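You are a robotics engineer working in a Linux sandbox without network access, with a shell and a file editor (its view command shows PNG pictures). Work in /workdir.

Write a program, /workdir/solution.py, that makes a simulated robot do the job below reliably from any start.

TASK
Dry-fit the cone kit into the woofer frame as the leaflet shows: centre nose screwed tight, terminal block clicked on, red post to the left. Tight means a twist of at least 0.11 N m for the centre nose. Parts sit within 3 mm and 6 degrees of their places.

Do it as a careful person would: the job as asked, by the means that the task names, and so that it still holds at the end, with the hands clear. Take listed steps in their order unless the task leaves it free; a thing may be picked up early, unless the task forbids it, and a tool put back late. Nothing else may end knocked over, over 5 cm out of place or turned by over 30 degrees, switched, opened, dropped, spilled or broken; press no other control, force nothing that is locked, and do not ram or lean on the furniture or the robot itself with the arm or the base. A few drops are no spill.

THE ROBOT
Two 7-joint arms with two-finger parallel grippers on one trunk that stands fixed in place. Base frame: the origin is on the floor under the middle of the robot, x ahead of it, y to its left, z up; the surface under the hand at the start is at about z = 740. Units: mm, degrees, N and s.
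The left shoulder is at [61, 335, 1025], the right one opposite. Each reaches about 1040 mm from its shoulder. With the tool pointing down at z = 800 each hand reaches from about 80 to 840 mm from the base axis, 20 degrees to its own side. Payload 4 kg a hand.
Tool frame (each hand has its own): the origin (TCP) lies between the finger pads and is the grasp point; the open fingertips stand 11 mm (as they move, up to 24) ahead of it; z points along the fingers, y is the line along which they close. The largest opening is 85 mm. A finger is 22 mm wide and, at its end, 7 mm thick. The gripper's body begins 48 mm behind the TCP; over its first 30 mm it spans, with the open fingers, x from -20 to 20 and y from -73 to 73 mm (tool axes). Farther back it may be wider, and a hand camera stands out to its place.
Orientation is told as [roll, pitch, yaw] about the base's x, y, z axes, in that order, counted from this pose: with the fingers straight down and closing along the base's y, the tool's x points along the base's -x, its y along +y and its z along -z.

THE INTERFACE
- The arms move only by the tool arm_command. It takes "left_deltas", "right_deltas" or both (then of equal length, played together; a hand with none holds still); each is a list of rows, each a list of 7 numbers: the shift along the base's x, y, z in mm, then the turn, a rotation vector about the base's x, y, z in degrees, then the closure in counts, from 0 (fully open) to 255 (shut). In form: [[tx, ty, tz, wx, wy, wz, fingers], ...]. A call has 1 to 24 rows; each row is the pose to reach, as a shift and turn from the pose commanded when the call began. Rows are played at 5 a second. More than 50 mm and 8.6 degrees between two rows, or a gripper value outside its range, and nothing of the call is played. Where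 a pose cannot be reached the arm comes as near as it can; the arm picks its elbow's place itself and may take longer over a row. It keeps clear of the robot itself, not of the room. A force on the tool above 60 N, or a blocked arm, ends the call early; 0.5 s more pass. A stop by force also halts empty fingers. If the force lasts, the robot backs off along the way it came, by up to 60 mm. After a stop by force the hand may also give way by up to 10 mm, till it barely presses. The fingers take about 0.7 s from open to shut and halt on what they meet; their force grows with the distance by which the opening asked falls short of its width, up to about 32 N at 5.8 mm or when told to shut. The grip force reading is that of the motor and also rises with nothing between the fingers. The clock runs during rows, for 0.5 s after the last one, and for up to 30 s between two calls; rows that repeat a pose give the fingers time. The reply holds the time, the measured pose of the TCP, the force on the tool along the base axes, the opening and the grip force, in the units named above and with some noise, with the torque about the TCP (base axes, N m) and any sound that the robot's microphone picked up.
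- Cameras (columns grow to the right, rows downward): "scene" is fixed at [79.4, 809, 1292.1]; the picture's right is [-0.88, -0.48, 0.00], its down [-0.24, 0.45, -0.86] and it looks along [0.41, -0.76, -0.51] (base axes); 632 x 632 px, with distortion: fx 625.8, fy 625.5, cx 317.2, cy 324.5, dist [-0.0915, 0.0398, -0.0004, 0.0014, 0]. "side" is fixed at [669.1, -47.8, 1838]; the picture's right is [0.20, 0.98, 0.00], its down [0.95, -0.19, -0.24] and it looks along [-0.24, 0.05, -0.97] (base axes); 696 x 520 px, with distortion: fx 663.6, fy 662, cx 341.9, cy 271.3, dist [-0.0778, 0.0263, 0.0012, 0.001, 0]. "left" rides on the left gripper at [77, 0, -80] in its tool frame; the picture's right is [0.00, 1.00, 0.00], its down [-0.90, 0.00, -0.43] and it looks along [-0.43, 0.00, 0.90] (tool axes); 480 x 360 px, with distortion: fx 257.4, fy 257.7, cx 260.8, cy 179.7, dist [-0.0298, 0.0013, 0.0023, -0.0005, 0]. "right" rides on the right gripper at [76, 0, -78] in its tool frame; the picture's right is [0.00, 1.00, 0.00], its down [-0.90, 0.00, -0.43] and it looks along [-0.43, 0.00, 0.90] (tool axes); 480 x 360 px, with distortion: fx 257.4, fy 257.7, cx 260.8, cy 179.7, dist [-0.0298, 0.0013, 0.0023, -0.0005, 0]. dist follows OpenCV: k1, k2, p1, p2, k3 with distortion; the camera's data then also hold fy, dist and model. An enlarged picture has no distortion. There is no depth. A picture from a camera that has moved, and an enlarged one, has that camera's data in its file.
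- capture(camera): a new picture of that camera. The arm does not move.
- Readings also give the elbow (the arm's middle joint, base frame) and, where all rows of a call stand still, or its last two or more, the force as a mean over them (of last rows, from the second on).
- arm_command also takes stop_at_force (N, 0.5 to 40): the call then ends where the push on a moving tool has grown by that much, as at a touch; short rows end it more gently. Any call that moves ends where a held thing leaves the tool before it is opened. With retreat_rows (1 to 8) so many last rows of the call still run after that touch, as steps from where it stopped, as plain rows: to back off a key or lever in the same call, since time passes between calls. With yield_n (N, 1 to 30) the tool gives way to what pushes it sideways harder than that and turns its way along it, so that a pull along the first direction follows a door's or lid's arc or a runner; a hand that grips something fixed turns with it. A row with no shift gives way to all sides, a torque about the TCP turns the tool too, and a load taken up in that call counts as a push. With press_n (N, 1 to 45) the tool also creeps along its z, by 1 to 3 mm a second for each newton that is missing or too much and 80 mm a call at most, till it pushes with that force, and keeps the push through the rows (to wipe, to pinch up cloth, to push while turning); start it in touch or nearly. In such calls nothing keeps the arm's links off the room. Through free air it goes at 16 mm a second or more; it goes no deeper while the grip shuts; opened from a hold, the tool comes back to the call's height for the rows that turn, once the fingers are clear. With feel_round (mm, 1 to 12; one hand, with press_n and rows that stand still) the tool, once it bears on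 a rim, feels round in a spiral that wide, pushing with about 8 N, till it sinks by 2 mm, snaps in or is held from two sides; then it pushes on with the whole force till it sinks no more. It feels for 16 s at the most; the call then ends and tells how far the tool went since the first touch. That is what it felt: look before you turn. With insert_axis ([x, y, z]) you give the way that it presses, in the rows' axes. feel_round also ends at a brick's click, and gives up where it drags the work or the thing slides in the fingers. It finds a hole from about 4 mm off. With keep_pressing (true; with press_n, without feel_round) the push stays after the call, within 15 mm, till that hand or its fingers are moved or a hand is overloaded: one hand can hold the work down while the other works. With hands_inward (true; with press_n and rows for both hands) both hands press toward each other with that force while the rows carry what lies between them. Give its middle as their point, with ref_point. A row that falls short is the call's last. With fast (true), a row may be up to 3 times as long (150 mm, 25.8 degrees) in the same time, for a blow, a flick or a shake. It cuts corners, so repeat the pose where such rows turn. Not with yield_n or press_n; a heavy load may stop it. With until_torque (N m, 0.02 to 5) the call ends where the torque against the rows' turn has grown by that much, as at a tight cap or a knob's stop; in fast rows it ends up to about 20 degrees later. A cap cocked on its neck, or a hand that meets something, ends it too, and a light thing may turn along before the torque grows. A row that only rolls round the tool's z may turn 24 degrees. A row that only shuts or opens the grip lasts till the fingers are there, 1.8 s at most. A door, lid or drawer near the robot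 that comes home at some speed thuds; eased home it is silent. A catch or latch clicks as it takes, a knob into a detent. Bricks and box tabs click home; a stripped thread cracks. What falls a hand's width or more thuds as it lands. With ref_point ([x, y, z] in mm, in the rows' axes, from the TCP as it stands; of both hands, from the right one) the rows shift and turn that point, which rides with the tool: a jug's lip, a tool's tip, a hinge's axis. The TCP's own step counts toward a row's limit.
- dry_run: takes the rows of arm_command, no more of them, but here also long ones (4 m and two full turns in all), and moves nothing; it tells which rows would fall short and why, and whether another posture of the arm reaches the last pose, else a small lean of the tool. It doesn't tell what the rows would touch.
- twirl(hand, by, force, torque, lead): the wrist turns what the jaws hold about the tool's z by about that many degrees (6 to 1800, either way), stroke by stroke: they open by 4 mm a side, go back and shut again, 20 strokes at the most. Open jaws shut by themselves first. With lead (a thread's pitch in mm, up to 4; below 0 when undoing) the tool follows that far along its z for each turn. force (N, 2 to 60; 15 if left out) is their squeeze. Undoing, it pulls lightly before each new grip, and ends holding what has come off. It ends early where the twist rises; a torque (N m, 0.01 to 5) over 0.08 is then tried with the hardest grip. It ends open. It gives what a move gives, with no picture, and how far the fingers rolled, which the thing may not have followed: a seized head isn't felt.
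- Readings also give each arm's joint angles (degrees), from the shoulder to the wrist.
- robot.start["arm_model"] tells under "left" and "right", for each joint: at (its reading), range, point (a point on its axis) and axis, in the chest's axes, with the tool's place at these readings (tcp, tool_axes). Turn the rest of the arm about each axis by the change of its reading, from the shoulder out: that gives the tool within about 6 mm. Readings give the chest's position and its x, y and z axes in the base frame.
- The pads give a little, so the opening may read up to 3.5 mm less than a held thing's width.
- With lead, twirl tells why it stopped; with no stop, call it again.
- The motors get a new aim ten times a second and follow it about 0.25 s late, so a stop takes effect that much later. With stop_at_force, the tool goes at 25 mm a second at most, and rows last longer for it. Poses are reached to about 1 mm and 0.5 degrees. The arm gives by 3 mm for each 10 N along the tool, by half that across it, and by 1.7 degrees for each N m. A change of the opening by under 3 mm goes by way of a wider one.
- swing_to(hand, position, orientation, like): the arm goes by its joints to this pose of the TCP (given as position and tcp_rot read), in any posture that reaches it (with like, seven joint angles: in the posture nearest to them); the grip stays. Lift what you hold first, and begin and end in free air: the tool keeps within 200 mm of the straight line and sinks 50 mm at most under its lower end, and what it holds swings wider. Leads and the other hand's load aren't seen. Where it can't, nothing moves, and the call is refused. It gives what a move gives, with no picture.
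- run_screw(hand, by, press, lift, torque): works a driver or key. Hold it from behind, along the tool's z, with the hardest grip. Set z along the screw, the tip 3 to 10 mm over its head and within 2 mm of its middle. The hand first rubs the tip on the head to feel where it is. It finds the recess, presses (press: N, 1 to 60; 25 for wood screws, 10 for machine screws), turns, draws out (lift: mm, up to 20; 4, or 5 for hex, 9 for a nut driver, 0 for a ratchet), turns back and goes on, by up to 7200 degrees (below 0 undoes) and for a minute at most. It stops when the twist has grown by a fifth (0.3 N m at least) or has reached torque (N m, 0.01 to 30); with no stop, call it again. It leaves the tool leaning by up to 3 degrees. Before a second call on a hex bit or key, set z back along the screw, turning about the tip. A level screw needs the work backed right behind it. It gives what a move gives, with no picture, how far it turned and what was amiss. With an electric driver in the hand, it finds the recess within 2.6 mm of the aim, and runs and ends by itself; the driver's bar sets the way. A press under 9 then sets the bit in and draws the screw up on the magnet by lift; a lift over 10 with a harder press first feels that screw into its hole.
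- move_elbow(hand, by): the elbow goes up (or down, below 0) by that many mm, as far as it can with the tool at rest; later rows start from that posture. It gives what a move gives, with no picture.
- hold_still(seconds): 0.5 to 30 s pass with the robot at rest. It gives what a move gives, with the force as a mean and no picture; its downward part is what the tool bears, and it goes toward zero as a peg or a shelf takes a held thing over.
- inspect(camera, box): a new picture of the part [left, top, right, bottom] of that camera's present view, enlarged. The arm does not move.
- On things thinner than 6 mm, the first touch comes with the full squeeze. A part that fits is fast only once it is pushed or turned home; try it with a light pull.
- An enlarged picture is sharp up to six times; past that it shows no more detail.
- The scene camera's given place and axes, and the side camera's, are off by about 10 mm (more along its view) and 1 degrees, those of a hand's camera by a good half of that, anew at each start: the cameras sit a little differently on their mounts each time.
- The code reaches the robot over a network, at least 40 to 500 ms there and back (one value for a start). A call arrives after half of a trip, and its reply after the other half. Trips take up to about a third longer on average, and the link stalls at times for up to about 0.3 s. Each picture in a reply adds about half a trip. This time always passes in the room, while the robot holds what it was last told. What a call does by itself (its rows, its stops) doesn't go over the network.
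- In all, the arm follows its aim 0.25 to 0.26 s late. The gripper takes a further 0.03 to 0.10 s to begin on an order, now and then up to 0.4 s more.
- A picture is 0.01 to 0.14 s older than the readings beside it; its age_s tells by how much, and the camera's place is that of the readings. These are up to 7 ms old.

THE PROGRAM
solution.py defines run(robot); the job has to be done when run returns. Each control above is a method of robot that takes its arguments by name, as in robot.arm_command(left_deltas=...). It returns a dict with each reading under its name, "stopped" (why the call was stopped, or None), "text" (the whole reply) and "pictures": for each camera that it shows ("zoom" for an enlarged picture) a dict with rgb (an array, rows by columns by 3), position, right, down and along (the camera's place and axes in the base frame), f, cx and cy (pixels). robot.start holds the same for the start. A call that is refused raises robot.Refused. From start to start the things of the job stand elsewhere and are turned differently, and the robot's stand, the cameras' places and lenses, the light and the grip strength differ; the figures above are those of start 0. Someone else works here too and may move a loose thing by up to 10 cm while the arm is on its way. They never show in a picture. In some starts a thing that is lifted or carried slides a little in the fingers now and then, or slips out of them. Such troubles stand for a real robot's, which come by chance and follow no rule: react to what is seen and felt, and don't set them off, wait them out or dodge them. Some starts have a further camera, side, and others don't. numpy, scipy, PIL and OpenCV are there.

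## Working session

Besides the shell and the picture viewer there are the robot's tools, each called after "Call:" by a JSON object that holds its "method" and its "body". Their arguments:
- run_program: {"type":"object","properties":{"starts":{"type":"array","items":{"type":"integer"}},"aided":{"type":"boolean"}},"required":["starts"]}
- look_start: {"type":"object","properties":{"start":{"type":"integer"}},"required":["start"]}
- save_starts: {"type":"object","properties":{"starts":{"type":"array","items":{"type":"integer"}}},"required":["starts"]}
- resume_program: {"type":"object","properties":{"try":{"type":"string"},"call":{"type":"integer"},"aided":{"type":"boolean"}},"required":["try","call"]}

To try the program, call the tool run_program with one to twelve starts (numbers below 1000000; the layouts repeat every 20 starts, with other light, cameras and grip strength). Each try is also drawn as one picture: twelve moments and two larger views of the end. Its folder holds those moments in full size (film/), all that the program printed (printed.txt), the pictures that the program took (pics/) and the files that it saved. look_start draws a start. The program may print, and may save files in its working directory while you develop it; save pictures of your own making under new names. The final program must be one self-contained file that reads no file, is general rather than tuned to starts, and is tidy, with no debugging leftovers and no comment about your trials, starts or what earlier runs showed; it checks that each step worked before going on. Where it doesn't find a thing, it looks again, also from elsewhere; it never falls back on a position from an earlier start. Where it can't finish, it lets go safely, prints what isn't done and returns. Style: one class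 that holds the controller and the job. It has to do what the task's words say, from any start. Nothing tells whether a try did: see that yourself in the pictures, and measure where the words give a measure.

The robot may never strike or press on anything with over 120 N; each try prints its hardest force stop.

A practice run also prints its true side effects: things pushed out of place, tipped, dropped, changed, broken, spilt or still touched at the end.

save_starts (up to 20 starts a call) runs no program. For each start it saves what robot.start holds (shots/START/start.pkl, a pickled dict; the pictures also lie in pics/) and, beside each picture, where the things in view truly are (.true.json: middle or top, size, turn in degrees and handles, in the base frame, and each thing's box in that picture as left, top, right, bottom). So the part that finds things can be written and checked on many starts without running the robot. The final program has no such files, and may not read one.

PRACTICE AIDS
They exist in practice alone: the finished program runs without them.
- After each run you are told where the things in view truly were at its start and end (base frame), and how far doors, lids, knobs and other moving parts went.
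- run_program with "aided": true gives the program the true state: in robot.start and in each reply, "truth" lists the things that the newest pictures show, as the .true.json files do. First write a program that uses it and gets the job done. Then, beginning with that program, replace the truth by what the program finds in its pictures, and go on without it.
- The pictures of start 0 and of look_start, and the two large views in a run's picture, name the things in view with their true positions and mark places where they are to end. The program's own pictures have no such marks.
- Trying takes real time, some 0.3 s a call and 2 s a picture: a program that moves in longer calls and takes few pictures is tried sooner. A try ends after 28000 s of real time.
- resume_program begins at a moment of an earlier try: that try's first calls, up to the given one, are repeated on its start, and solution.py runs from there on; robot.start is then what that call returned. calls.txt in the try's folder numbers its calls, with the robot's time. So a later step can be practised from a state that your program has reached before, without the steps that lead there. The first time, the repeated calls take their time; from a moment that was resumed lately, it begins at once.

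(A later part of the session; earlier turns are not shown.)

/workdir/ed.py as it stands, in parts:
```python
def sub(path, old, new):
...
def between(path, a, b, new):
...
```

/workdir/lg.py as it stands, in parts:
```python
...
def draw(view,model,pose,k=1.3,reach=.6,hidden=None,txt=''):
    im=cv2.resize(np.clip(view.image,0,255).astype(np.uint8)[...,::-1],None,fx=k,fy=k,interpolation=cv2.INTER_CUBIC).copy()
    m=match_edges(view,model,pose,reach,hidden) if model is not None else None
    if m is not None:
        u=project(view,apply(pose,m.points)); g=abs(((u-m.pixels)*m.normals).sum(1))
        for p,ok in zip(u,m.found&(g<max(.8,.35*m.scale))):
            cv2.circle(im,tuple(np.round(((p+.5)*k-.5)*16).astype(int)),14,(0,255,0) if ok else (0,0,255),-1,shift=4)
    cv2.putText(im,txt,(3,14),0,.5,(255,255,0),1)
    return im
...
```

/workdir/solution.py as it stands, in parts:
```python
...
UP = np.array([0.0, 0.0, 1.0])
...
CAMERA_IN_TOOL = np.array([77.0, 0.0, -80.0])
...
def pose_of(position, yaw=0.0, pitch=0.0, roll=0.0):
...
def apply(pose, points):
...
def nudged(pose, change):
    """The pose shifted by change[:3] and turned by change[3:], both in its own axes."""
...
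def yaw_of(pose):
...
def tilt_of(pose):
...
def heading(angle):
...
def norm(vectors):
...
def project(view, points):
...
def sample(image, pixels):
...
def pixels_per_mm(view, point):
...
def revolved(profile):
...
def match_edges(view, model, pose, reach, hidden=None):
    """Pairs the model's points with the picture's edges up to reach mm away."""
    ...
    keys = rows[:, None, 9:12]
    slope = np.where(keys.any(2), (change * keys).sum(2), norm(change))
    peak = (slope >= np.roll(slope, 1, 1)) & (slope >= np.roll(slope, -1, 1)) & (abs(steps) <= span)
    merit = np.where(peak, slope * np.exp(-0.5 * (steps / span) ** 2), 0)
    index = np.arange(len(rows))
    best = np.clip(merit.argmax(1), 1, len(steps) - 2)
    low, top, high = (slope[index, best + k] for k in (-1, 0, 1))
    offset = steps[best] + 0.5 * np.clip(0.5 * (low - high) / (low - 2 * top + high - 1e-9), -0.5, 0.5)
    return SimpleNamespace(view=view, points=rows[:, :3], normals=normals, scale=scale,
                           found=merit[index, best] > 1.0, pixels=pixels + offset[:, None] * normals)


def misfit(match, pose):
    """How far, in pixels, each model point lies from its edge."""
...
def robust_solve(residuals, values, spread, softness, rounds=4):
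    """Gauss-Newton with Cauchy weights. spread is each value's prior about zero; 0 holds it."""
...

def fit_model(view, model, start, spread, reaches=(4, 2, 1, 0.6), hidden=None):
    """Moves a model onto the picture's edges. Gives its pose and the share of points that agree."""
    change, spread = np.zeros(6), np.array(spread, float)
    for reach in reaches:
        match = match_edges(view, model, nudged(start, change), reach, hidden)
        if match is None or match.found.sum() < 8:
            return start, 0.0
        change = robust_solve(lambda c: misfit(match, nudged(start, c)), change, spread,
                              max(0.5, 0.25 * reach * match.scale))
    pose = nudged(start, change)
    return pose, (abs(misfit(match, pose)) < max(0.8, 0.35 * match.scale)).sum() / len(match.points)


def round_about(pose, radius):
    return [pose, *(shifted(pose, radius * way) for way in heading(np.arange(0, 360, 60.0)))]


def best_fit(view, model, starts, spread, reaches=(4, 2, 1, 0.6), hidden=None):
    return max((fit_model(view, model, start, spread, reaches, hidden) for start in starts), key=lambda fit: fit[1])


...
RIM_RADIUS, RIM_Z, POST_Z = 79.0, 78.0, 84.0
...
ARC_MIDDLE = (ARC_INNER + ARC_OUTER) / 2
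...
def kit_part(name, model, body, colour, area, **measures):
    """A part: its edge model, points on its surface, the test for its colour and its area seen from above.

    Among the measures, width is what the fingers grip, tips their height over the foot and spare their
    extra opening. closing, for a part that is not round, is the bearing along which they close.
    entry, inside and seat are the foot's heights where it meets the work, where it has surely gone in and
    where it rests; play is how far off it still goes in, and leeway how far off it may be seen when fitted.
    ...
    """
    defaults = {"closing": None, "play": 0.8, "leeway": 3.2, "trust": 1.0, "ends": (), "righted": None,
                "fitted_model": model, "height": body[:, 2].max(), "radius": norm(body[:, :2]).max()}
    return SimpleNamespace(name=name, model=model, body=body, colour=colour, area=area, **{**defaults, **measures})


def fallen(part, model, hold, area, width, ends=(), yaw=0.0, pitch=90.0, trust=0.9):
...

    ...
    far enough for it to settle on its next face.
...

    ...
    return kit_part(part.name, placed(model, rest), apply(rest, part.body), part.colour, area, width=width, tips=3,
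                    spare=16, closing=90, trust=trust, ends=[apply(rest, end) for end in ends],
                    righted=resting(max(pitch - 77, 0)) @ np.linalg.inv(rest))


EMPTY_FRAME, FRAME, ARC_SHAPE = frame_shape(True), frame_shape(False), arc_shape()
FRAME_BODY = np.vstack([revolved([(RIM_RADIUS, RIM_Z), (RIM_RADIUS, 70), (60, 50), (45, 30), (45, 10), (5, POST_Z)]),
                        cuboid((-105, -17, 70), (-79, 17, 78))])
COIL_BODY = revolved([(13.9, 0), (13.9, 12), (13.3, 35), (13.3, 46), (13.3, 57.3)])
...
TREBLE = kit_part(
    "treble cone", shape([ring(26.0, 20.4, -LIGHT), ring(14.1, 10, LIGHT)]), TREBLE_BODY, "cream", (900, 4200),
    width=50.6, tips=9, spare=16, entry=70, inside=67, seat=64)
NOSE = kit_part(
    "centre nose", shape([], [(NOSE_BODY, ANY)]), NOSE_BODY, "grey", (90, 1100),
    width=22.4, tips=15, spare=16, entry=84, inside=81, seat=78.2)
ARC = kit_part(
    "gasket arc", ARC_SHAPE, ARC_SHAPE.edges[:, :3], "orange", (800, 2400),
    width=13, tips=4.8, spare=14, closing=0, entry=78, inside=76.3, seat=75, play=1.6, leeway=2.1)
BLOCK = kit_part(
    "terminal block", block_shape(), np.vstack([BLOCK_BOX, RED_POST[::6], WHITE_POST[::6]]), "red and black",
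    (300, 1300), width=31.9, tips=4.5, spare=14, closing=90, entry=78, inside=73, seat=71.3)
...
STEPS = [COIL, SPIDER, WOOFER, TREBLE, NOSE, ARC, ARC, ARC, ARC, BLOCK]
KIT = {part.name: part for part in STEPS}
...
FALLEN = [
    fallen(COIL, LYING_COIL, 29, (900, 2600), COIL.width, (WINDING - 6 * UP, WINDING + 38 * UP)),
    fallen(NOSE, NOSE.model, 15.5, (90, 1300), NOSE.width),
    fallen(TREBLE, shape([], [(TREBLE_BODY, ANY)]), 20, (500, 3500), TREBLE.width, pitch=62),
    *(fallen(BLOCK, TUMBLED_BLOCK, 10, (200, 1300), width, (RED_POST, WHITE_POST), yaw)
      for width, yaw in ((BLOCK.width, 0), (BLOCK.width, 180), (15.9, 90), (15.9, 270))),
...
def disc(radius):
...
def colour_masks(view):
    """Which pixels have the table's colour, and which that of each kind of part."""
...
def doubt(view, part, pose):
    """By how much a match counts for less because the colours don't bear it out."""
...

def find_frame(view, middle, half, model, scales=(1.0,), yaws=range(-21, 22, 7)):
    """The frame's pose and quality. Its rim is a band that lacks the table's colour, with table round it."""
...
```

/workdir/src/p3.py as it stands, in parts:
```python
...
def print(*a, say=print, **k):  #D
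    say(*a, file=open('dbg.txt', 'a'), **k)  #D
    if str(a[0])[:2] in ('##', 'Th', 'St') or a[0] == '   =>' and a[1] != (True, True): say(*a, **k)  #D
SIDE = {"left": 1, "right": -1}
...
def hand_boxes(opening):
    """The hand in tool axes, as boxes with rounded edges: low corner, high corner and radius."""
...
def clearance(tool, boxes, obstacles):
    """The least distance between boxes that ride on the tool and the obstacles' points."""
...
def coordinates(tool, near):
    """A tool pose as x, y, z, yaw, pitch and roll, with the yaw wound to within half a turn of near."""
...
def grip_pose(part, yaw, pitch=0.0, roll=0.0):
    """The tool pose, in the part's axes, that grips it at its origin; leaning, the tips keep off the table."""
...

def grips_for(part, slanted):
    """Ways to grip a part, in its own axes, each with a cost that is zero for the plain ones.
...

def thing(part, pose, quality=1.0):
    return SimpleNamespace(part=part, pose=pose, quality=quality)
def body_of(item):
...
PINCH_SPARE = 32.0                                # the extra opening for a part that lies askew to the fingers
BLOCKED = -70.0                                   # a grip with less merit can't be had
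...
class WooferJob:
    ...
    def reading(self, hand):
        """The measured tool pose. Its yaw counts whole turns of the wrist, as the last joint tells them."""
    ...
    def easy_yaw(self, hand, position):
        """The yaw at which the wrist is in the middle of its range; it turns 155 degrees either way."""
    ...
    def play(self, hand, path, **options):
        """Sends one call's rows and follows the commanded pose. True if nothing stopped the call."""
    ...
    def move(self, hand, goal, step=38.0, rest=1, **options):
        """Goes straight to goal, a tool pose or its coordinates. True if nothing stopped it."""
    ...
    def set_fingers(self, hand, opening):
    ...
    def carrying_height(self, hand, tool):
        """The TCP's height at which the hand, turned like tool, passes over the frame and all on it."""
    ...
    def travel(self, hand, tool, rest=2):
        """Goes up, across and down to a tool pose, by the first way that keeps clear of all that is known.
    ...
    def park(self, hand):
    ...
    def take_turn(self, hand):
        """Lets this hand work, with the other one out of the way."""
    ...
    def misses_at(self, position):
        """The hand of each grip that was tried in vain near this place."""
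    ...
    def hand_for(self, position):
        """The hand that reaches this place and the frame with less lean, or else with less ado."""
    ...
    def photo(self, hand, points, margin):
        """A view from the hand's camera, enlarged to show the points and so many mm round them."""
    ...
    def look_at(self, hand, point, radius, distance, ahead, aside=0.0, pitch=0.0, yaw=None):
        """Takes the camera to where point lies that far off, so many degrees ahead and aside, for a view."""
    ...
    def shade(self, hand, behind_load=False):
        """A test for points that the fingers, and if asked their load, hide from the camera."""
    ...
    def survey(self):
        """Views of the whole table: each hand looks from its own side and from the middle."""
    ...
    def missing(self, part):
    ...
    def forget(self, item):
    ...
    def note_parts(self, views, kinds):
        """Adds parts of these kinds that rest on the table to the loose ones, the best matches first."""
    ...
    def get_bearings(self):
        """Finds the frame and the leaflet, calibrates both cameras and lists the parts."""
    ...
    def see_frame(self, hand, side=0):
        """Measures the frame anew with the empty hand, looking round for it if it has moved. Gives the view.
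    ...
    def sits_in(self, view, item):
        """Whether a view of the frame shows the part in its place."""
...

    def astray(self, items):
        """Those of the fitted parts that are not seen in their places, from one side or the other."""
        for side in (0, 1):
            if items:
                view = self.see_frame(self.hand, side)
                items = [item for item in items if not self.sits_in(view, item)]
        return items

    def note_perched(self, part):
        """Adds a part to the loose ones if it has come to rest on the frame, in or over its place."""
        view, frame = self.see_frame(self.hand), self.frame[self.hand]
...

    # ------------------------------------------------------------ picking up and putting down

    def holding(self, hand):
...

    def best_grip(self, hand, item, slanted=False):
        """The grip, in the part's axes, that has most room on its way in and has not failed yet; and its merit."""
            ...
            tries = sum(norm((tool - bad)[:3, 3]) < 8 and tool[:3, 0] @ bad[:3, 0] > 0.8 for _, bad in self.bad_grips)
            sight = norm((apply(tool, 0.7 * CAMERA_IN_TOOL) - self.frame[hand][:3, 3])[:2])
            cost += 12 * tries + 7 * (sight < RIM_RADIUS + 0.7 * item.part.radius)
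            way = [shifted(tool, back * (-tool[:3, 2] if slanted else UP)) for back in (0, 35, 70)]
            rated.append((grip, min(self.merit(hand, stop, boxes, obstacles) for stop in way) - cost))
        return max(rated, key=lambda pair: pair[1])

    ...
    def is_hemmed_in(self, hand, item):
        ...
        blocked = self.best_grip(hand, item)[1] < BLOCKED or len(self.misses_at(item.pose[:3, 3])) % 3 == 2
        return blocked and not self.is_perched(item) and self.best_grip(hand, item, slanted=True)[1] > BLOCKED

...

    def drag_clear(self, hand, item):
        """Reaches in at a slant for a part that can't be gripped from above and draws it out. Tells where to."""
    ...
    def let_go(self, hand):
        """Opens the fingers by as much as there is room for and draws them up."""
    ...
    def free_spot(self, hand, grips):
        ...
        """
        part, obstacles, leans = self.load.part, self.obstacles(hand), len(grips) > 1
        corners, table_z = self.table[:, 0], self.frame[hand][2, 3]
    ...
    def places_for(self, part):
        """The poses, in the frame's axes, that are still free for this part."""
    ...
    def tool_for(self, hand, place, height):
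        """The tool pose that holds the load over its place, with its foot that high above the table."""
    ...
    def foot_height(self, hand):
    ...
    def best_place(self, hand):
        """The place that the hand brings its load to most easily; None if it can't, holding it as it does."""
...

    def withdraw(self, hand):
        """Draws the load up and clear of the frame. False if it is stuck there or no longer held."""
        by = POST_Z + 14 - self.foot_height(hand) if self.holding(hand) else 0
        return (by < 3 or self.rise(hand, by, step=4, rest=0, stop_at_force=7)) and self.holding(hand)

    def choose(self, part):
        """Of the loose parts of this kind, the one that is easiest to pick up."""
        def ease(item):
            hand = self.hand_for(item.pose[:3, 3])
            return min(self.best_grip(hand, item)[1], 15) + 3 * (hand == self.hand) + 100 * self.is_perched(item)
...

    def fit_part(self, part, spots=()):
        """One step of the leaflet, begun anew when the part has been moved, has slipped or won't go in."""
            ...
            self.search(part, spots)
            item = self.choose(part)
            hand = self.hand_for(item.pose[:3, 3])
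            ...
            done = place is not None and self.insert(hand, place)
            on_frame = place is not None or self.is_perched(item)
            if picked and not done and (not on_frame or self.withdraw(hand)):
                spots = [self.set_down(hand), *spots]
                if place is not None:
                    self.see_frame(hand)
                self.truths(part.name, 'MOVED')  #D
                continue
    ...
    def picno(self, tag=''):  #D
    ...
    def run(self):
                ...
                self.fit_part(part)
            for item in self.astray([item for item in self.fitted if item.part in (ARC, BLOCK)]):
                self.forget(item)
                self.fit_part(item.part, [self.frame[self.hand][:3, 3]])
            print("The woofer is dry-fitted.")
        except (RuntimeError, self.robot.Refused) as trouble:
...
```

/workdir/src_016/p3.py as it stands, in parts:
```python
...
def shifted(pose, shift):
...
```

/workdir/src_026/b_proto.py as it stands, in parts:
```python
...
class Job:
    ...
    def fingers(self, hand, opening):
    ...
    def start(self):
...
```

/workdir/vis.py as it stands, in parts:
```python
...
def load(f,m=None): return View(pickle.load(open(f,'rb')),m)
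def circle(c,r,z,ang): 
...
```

View /workdir/pics/m1.png

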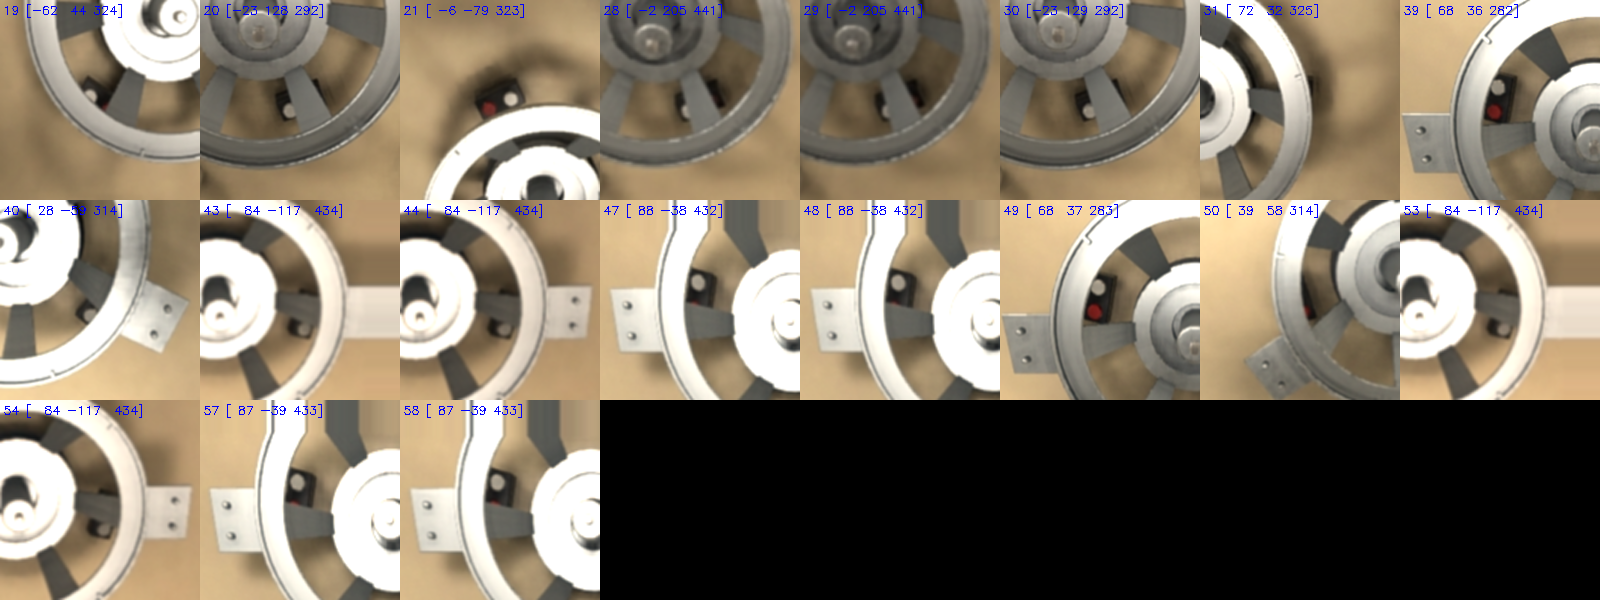

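```bash
cd /workdir && cp -r src src_030 && grep -n "fit_model(\|best_fit(" src/p[123].py | cut -c1-140; python - <<'E'
from ed import *
between(p1,'def fit_model(view, model','def round_about(','''def fit_model(views, model, start, spread, reaches=(4, 2, 1, 0.6), hidden=None):
    """Moves a model onto the edges in these views. Gives its pose and the share of points that agree."""
    def residuals(trial):
        return np.concatenate([misfit(match, nudged(start, trial)) for match in matches])

    change, scale = np.zeros(6), pixels_per_mm(views[0], start[:3, 3])
    for reach in reaches:
        matches = [match_edges(view, model, nudged(start, change), reach, hidden) for view in views]
        if any(match is None or match.found.sum() < 8 for match in matches):
            return start, 0.0
        change = robust_solve(residuals, change, np.array(spread, float), max(0.5, 0.25 * reach * scale))
    agreeing = (abs(residuals(change)) < max(0.8, 0.35 * scale)).sum()
    return nudged(start, change), agreeing / sum(len(match.points) for match in matches)


''')
sub(p1,'''def best_fit(view, model, starts, spread, reaches=(4, 2, 1, 0.6), hidden=None):
    return max((fit_model(view, model,''','''def best_fit(views, model, starts, spread, reaches=(4, 2, 1, 0.6), hidden=None):
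    return max((fit_model(views, model,''')
sub(p1,''' scale=scale,
                           found=''',''' found=''')
sub(p1,'''normals=normals, found=merit[index, best] > 1.0, pixels=''','''normals=normals, found=merit[index, best] > 1.0,
                           pixels=''')
import re
for p in (p2,p3):
    s=open(p).read(); s=re.sub(r'(fit_model|best_fit)\(view,',r'\1([view],',s); open(p,'w').write(s)
s=open('lg.py').read().replace('.35*m.scale','.35*pixels_per_mm(view,pose[:3,3])'); open('lg.py','w').write(s)
sub(p2,'''def find_frame(view, middle, half''','''def likely_poses(views, part, frame, known):
    """Poses on top of the frame at which the part covers its own colour in all views, and no more than that.

    They are drawn by chance and bred from the best. known are points on things that are accounted for.
    """
    rng, middle = np.random.default_rng(0), part.body.mean(0)
    inside = rng.choice(part.body, 48, replace=False) - middle
    points = np.vstack([inside, inside * (1 + 8 / norm(inside))[:, None]])
    maps = []
    for view in views:
        mask, scale = colour_masks(view)[part.tint].copy(), pixels_per_mm(view, apply(frame, RIM_Z * UP))
        for pixel in project(view, known):
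            cv2.circle(mask, np.int32(pixel).tolist(), int(6 * scale), 0, -1)
        maps.append(cv2.GaussianBlur(np.float32(cv2.dilate(mask, disc(scale))), (0, 0), 1.5 * scale))
    limits = np.array([[-95, -95, 50, -180, -45, -45], [95, 95, 105, 180, 45, 45]])
    draws = rng.uniform(*limits, (30000, 6))
    for scatter in (7, 5, 3, 2, 1):
        turns = Rotation.from_euler("zyx", draws[:, 3:], degrees=True).as_matrix()
        world = points @ turns.swapaxes(1, 2) + (frame[:3, 3] + draws[:, :3])[:, None]
        cover = np.minimum(*(sample(image, project(view, world)) for view, image in zip(views, maps)))
        best = np.argsort(0.6 * cover[:, 48:].mean(1) - cover[:, :48].mean(1))[:200]
        poses = [pose_of(frame[:3, 3] + draw[:3], roll=draw[5]) @ pose_of([0, 0, 0], pitch=draw[4])
                 @ pose_of([0, 0, 0], draw[3]) @ pose_of(-middle) for draw in draws[best[::20]]]
        draws = draws[best].repeat(40, 0) + scatter * rng.normal(0, [1, 1, 1, 2, 2, 2], (8000, 6))
    return poses


def find_frame(view, middle, half''')
sub(p2,'''"righted": None,
                "fitted_model"''','''"righted": None,
                "tint": colour, "fitted_model"''')
sub(p2,'''    width=50.6, tips=9, spare=16, entry=70, inside=67, seat=64)''','''    tint="table", width=50.6, tips=9, spare=16, entry=70, inside=67, seat=64)''')
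sub(p2,'''spare=16, closing=90, trust=trust,''','''spare=16, closing=90, trust=trust, tint=part.tint,''')
sub(p2,'''(45, 10), (5, POST_Z)]),
                        cuboid''','''(45, 10)]),
                        revolved([(11, 55), (11, 70), (4, POST_Z)]), cuboid''')

between(p3,'    def note_perched(self, part):','    # ------------------------------------------------------------ picking up','''    def note_perched(self, kinds):
        """Adds a part of these kinds to the loose ones if it has come to rest on the frame."""
        views = [self.see_frame(self.hand, 0)]
        self.picno('perched0')  #D
        views.append(self.see_frame(self.hand, 1))
        frame, name, found = self.frame[self.hand], kinds[0].name, []
        known = [*(apply(frame, body_of(item)) for item in self.fitted if item.part.name == name),
                 *(body_of(item) for item in self.loose), np.zeros(3)]
        over_places = [frame @ shifted(place, rise * UP) for place in self.places_for(kinds[0])
                       for rise in np.arange(0, kinds[0].entry - place[2, 3] + 6, 6)]
        for part in kinds:
            starts = likely_poses(views, part, frame, np.vstack(known)) + over_places * (part is kinds[0])
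            spread = [5, 5, 5, 10, 10, 0 if part.closing is None else 10]
            pose, quality = best_fit(views, part.model, starts, spread, (5, 3, 1.5, 0.8, 0.6))
            found.append(thing(part, pose, (quality - max(doubt(view, part, pose) for view in views)) * part.trust))
        item = max(found, key=lambda item: item.quality)
        print('   perched', [(round(float(i.quality), 2), *(apply(i.pose, (i.part.body.min(0) + i.part.body.max(0)) / 2) - frame[:3, 3]).round().astype(int).tolist(), int(tilt_of(i.pose))) for i in found], self.picno('perched'), [(*map(int, t['centre'] - frame[:3, 3]), t['tilt']) for t in self.last_truth if t['name'] == name and norm((t['centre'] - frame[:3, 3])[:2]) < 130])  #D
        if item.quality > 0.45 and self.is_perched(item):
            self.loose.append(item)

    def peer(self, spot, kinds, ahead, yaw=None, side=0):
        """Looks round a spot of the table for a missing part, so many degrees off the vertical."""
        if self.missing(kinds[0]):
            point = np.array([*spot[:2], self.frame[self.hand][2, 3]])
            hand = self.hand_for(point)
            self.take_turn(hand)
            yaw = self.easy_yaw(hand, point) + SIDE[hand] * side if yaw is None else yaw
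            self.note_parts([self.look_at(hand, point, 170 - 2 * (ahead - 13), 340, ahead, yaw=yaw)], kinds)
            print('   search', kinds[0].name, spot.round(), ahead, [(i.pose[:2, 3].round(), round(yaw_of(i.pose)), [k is i.part for k in kinds].index(True), round(float(i.quality), 2)) for i in self.loose if i.part.name == kinds[0].name], self.picno('search'))  #D

    def search(self, part, spots):
        """Looks for a part, standing or fallen: where it has been, on the frame, under its rim and all over."""
        kinds = [part, *(each for each in FALLEN if each.name == part.name)]
        for attempt, side in enumerate((-120, 120, 0)):
            for spot in spots:
                self.peer(spot, kinds, 13, side=side)
            if self.missing(part) and spots:
                self.note_perched(kinds)
            if self.missing(part) and (attempt or not spots):
                views = self.survey()
                self.loose = []
                self.note_parts(views["left"] + views["right"], [*KIT.values(), *kinds[1:]])
                print('   search all', part.name, [(i.pose[:2, 3].round(), [k is i.part for k in kinds].index(True), round(float(i.quality), 2)) for i in self.loose if i.part.name == part.name], self.picno('search'))  #D
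            for bearing in np.arange(30.0 * attempt, 360, 60) if attempt else ():
                self.peer(self.frame[self.hand][:3, 3] + 50 * heading(bearing), kinds, 38, yaw=bearing - 180)

''')

between(p3,'def grips_for(part, slanted):','def thing(','''def grips_for(part, manner):
    """Ways to grip a part, in its own axes, each with a cost that is zero for the plain ones.

    The manner is "plain", "perched" for a part that lies askew on the frame, or "slanted" for a mere pinch.
    """
    spots = [(np.eye(4), 0)]
    if part is ARC:
        spots += [(pose_of(ARC_MIDDLE * (heading(angle) - [1, 0, 0]), angle), 6 + abs(angle) / 6)
                  for angle in (-24.0, -12.0, 12.0, 24.0)]
    elif manner == "perched" and part.closing is not None:
        spots += [(pose_of(shift * heading(part.closing + 90.0)), abs(shift) / 2) for shift in (-14, -7, 7, 14)]
    yaws = range(0, 360, 15) if manner == "slanted" or part.closing is None else (part.closing + 90, part.closing - 90)
    if manner == "plain":
        leans = [(0, 0, 0)] + (part.closing is not None) * [(-20, 0, 16), (20, 0, 16), (0, -10, 17), (0, 10, 17)]
    else:
        pitches = (-45, -30, 30, 45) if manner == "slanted" else (-35, -20, 0, 20, 35)
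        leans = [(pitch, 0, abs(pitch) * (0.2 if manner == "slanted" else 0.45)) for pitch in pitches]
    return [(spot @ grip_pose(part, yaw, pitch, roll), cost + lean_cost)
            for spot, cost in spots for yaw in yaws for pitch, roll, lean_cost in leans]


def backed_off(tool, by, manner):
    """A tool pose on the way in to a grip: straight above a plain one, else along the fingers."""
    return shifted(tool, by * (UP if manner == "plain" else -tool[:3, 2]))


''')
between(p3,'    def best_grip(self, hand, item, slanted=False):','    def drag_clear(','''    def best_grip(self, hand, item, manner="plain"):
        """The grip, in the part's axes, that has most room on its way in and has not failed yet; and its merit."""
        boxes = hand_boxes(item.part.width + (PINCH_SPARE if manner == "slanted" else item.part.spare))
        obstacles = self.obstacles(hand, but=None if manner == "slanted" else item)
        obstacles = np.vstack([obstacles[norm((obstacles - item.pose[:3, 3])[:, :2]) < 330], np.zeros(3)])
        rated = []
        for grip, cost in grips_for(item.part, manner):
            tool = item.pose @ grip
            tries = sum(norm((tool - bad)[:3, 3]) < 8 and tool[:3, 0] @ bad[:3, 0] > 0.8 for _, bad in self.bad_grips)
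            if manner == "perched":
                cost += 0.5 * (180 - tilt_of(tool))
            elif norm((apply(tool, 0.7 * CAMERA_IN_TOOL) - self.frame[hand][:3, 3])[:2]) < 79 + 0.7 * item.part.radius:
                cost += 7           # the rim would hide the part from the camera
            way = [backed_off(tool, by, manner) for by in (0, 35, 70)]
            rated.append((grip, min(self.merit(hand, stop, boxes, obstacles) for stop in way) - cost - 12 * tries))
        return max(rated, key=lambda pair: pair[1])

    def is_perched(self, item):
        return item.pose[2, 3] > self.frame[self.hand][2, 3] + 5

    def is_hemmed_in(self, hand, item):
        """Whether a part can be reached at a slant but not from above, by the room there is or by the misses."""
        blocked = self.best_grip(hand, item)[1] < BLOCKED or len(self.misses_at(item.pose[:3, 3])) % 3 == 2
        return blocked and not self.is_perched(item) and self.best_grip(hand, item, "slanted")[1] > BLOCKED

    def pick(self, hand, item):
        """Grips a part and makes it the load. False if it is not where it was thought to be, or not caught."""
        part, pose, manner = item.part, item.pose, "perched" if self.is_perched(item) else "plain"
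        grip, merit = self.best_grip(hand, item, manner)  #D
        grip, _ = self.best_grip(hand, item, manner)
        self.opening[hand], over = part.width + part.spare, part.height - part.tips
        room = clearance(item.pose @ grip, hand_boxes(self.opening[hand]), self.obstacles(hand, item))  #D
        self.bad_grips.append((hand, pose @ grip))
        if not self.travel(hand, backed_off(pose @ grip, over + 12, manner)):
            print('   no way', self.reading(hand).round(1), self.state['stopped'])  #D
            return False
        print(part.name, hand, 't', self.state['t'], 'at', self.aim[hand].round(), 'grip', coordinates(grip, 0).round(), 'room', round(room), round(merit), manner, end=' ')  #D
        if manner == "plain":
            pose, quality = best_fit([self.photo(hand, body_of(item), 20)], part.model, round_about(pose, 4),
                                     [8, 8, 0, 0, 0, 0 if part.closing is None else 8], hidden=self.shade(hand))
            print(f'look q{quality:.2f}', (pose[:2, 3] - item.pose[:2, 3]).round(1), self.picno('look'))  #D
            if quality < 0.45:
                return False
        self.move(hand, backed_off(pose @ grip, over + 4, manner), step=10, rest=0)
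        self.move(hand, pose @ grip, step=5, stop_at_force=4)
        if norm(self.reading(hand)[:3] - (pose @ grip)[:3, 3]) > (3 if manner == "plain" else 10):
            print('   blocked', self.reading(hand).round(1), (pose @ grip)[:3, 3].round(1), bool(self.state['stopped']))  #D
            return False
        if manner == "perched": print('short by', (self.reading(hand)[:3] - (pose @ grip)[:3, 3]).round(1))  #D
        if self.state["stopped"]:
            self.rise(hand, 1, rest=0)
        if not self.grip(hand, part, pose):
            print('   not held', self.state[hand + '_width'], self.state[hand + '_grip_force'])  #D
            return False
        self.bad_grips.pop()
        return True

''')
s=open(p3).read().replace('slanted=True)','"slanted")').replace('< 79 + 0.7','< RIM_RADIUS + 0.7'); open(p3,'w').write(s)
sub(p3,'''            if manner == "perched":
                cost += 0.5 * (180 - tilt_of(tool))
            elif norm((apply(tool, 0.7 * CAMERA_IN_TOOL) - self.frame[hand][:3, 3])[:2]) < RIM_RADIUS + 0.7 * item.part.radius:
''','''            sight = norm((apply(tool, 0.7 * CAMERA_IN_TOOL) - self.frame[hand][:3, 3])[:2])
            if manner == "perched":
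                cost += 0.5 * (180 - tilt_of(tool))
            elif sight < RIM_RADIUS + 0.7 * item.part.radius:
''')
sub(p3,'self.obstacles(hand), len(grips) > 1','self.obstacles(hand), min(map(tilt_of, grips)) < 155')
between(p3,'    def withdraw(self, hand):','    def choose(self, part):','''    def withdraw(self, hand):
        """Draws the load clear of the frame: out from under the treble cone, and up. False if it is stuck or lost."""
        outward = (self.tool(hand) - self.frame[hand])[:3, 3] * [1, 1, 0]
        if self.holding(hand) and 20 < norm(outward) < 55 and any(item.part is TREBLE for item in self.fitted):
            self.move(hand, shifted(self.tool(hand), 14 * outward / norm(outward) + 11 * UP), step=3, stop_at_force=4)
        by = POST_Z + 14 - self.foot_height(hand) if self.holding(hand) else 0
        return (by < 3 or self.rise(hand, by, step=4, rest=0, stop_at_force=7)) and self.holding(hand)

''')
between(p3,'    def astray(self, items):','    def note_perched(','''    def astray(self, items):
        """Measures the frame and tells which of these fitted parts are not seen in their places from either side."""
        for side in (0, 1):
            view = self.see_frame(self.hand, side)
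            items = [item for item in items if not self.sits_in(view, item)]
            if not items:
                break
        return items

''')
between(p3,'    def fit_part(self, part, spots=()):','            item = self.choose(part)','''    def mend(self):
        """Checks the fitted parts that show and lie loose in their places, and fits anew those that are astray."""
        showing = [item for item in self.fitted if item.part in (ARC, BLOCK)]
        for item in self.astray(showing or [item for item in self.fitted[-1:] if item.part is not NOSE]):
            print('## mend', item.part.name)  #D
            self.forget(item)
            self.fit_part(item.part, [self.frame[self.hand][:3, 3]])

    def fit_part(self, part, spots=()):
        """One step of the leaflet, begun anew when the part has been moved, has slipped or won't go in."""
        disturbed = False
        for _ in range(14):
            self.search(part, spots)
            if disturbed and not any(map(self.is_perched, self.loose)):
                self.mend()
                self.search(part, spots)
                disturbed = False
''')
sub(p3,'''            on_frame = place is not None or self.is_perched(item)
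''','''            on_frame = place is not None or self.is_perched(item)
            disturbed |= on_frame
''')
sub(p3,'''                if place is not None:
                    self.see_frame(hand)
''','')
sub(p3,'''            for item in self.astray([item for item in self.fitted if item.part in (ARC, BLOCK)]):
                self.forget(item)
                self.fit_part(item.part, [self.frame[self.hand][:3, 3]])
''','''            self.mend()
''')
E
cat > src/x_over.py <<'E'


class OverTest(WooferJob):
    def drop(self, part, rng):
        for _ in range(3):
            self.search(part, [])
            item = self.choose(part)
            hand = self.hand_for(item.pose[:3, 3])
            self.take_turn(hand)
            ok = self.pick(hand, item)
            self.forget(item)
            if ok: break
            self.let_go(hand)
        else: return []
        place = self.best_place(hand)
        tool = self.tool_for(hand, place, part.entry + 14)
        tool[2, 3] = max(tool[2, 3], self.carrying_height(hand, tool)) - (rng.random() < 0.25) * 12
        back = (item.pose - tool)[:3, 3] * [1, 1, 0]
        off = rng.uniform(0, 70) * back / norm(back) if part.closing is None or part is BLOCK else rng.uniform(25, 80) * heading(rng.uniform(0, 360)) - (tool[:3, 3] - self.frame[hand][:3, 3]) * [1, 1, 0]
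        self.travel(hand, shifted(tool, off))
        at = ((self.tool(hand) @ self.load.pose)[:3, 3] - self.frame[hand][:3, 3]).round()
        self.load = None
        self.set_fingers(hand, part.width + 12)
        self.play(hand, [self.aim[hand]] * 8)
        self.rise(hand, 40)
        print('   DROP', part.name, at, self.state['t'])
        return [self.reading(hand)[:3]]

    def run(self):
        rng = np.random.default_rng(SEED + int(abs(self.robot.start['left_position'][0] * 10 + self.robot.start['right_position'][1] * 7)))
        self.get_bearings()
        try:
            for k, part in enumerate(STEPS):
                spots = self.drop(part, rng) if k in PLAN else []
                self.fit_part(part, spots)
                if spots: self.mend()
            print('## ALL DONE')
        except RuntimeError as e:
            print('## FAILED', e)
        self.let_go(self.hand)
        self.park(self.hand)


PLAN, SEED = [0, 1, 2, 3, 4, 5, 7, 9], 0


def run(robot):
    OverTest(robot).run()
E
sed -i "s/ or a\[0\] == '   =>' and a\[1\] != (True, True): say/: say/" src/p3.py
./build.sh && cat src/x_over.py >> solution.py && python -c "import solution"; python e1.py | head -3
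```

```text
src/p1.py:259:def fit_model(view, model, start, spread, reaches=(4, 2, 1, 0.6), hidden=None):
src/p1.py:276:def best_fit(view, model, starts, spread, reaches=(4, 2, 1, 0.6), hidden=None):
src/p1.py:277:    return max((fit_model(view, model, start, spread, reaches, hidden) for start in starts), key=lambda fit: fit[1])
src/p2.py:221:        fits = (fit_model(view, part.model, start, spread, (5, 3, 1.5, 0.8)) for start in starts)
src/p2.py:241:    pose, quality = best_fit(view, model, [pose_of(spot - RIM_Z * UP, yaw) for yaw in yaws], spread)
src/p3.py:503:            fits = [fit_model(view, self.frame_model(), self.frame[hand] @ pose_of([0, 0, 0], twist),
src/p3.py:516:        pose, quality = best_fit(view, self.frame_model(), round_about(self.frame[hand], 2), [1.5, 1.5, 0, 0, 0, 0.3],
src/p3.py:526:        pose, quality = best_fit(view, part.fitted_model, round_about(start, 2),
src/p3.py:545:        pose, quality = best_fit(view, part.model, starts, [4, 4, 4, 8, 8, 0 if part.closing is None else 6],
src/p3.py:618:        pose, quality = best_fit(view, part.model, round_about(item.pose, 4), spread, hidden=self.shade(hand))
src/p3.py:667:        fits = [fit_model(view, model, start, [2, 2, 0, 0, 0, turn], (2, 1, 0.6), hidden) for start in starts]
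1606 solution.py
0 l19 l20 l20 l20 r19 r19 r19 r19 r19 r19
1 l20 l20 l20 l20 r20 r19 r18 r19 r19 r19
2 l20 l20 l20 l20 r17 r19 r18 l19 l10 r19
```

```bash
cd /workdir && ls && wc -l src/*.py solution.py && cat build.sh && cat src/x_over.py
```

```text
ab.sh
arcs.npy
base.py
build.sh
cal0.npy
cal0L.npy
cal0R.npy
cal1.py
cal2.py
cal3.py
dbg.py
e1.py
e2.py
ed.py
lay.py
lg.py
mont.py
o2.py
o3.py
o4.py
ov.py
pics
prof.py
refine.py
runs
shots
solution.py
src
src_015
src_016
src_017
src_018
src_019
src_021
src_026
src_030
start0
sv.py
t1.py
t2.py
t3.py
t_arc.py
t_cal.py
t_cal2.py
t_cal3.py
t_find.py
tools.py
vis.py
   334 src/a_vision.py
   216 src/b_proto.py
   281 src/p1.py
   313 src/p2.py
  1012 src/p3.py
    12 src/r1.py
     5 src/res0.py
    77 src/x_drop.py
    48 src/x_over.py
    27 src/x_peck.py
    87 src/x_tuck.py
  1654 solution.py
  4066 total
#!/bin/bash
# build.sh [final]
cd /workdir
if [ "$1" = final ]; then cat src/p1.py src/p2.py src/p3.py | grep -v '#D$' > solution.py; else cat src/p1.py src/p2.py src/p3.py > solution.py; fi
python -m pyflakes solution.py 2>/dev/null; python -c "import solution"; wc -l solution.py


class OverTest(WooferJob):
    def drop(self, part, rng):
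        for _ in range(3):
            self.search(part, [])
            item = self.choose(part)
            hand = self.hand_for(item.pose[:3, 3])
            self.take_turn(hand)
            ok = self.pick(hand, item)
            self.forget(item)
            if ok: break
            self.let_go(hand)
        else: return []
        place = self.best_place(hand)
        tool = self.tool_for(hand, place, part.entry + 14)
        tool[2, 3] = max(tool[2, 3], self.carrying_height(hand, tool)) - (rng.random() < 0.25) * 12
        back = (item.pose - tool)[:3, 3] * [1, 1, 0]
        off = rng.uniform(0, 70) * back / norm(back) if part.closing is None or part is BLOCK else rng.uniform(25, 80) * heading(rng.uniform(0, 360)) - (tool[:3, 3] - self.frame[hand][:3, 3]) * [1, 1, 0]
        self.travel(hand, shifted(tool, off))
        at = ((self.tool(hand) @ self.load.pose)[:3, 3] - self.frame[hand][:3, 3]).round()
        self.load = None
        self.set_fingers(hand, part.width + 12)
        self.play(hand, [self.aim[hand]] * 8)
        self.rise(hand, 40)
        print('   DROP', part.name, at, self.state['t'])
        return [self.reading(hand)[:3]]

    def run(self):
        rng = np.random.default_rng(SEED + int(abs(self.robot.start['left_position'][0] * 10 + self.robot.start['right_position'][1] * 7)))
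        self.get_bearings()
        try:
            for k, part in enumerate(STEPS):
                spots = self.drop(part, rng) if k in PLAN else []
                self.fit_part(part, spots)
                if spots: self.mend()
            print('## ALL DONE')
        except RuntimeError as e:
            print('## FAILED', e)
        self.let_go(self.hand)
        self.park(self.hand)


PLAN, SEED = [0, 1, 2, 3, 4, 5, 7, 9], 0


def run(robot):
    OverTest(robot).run()
```

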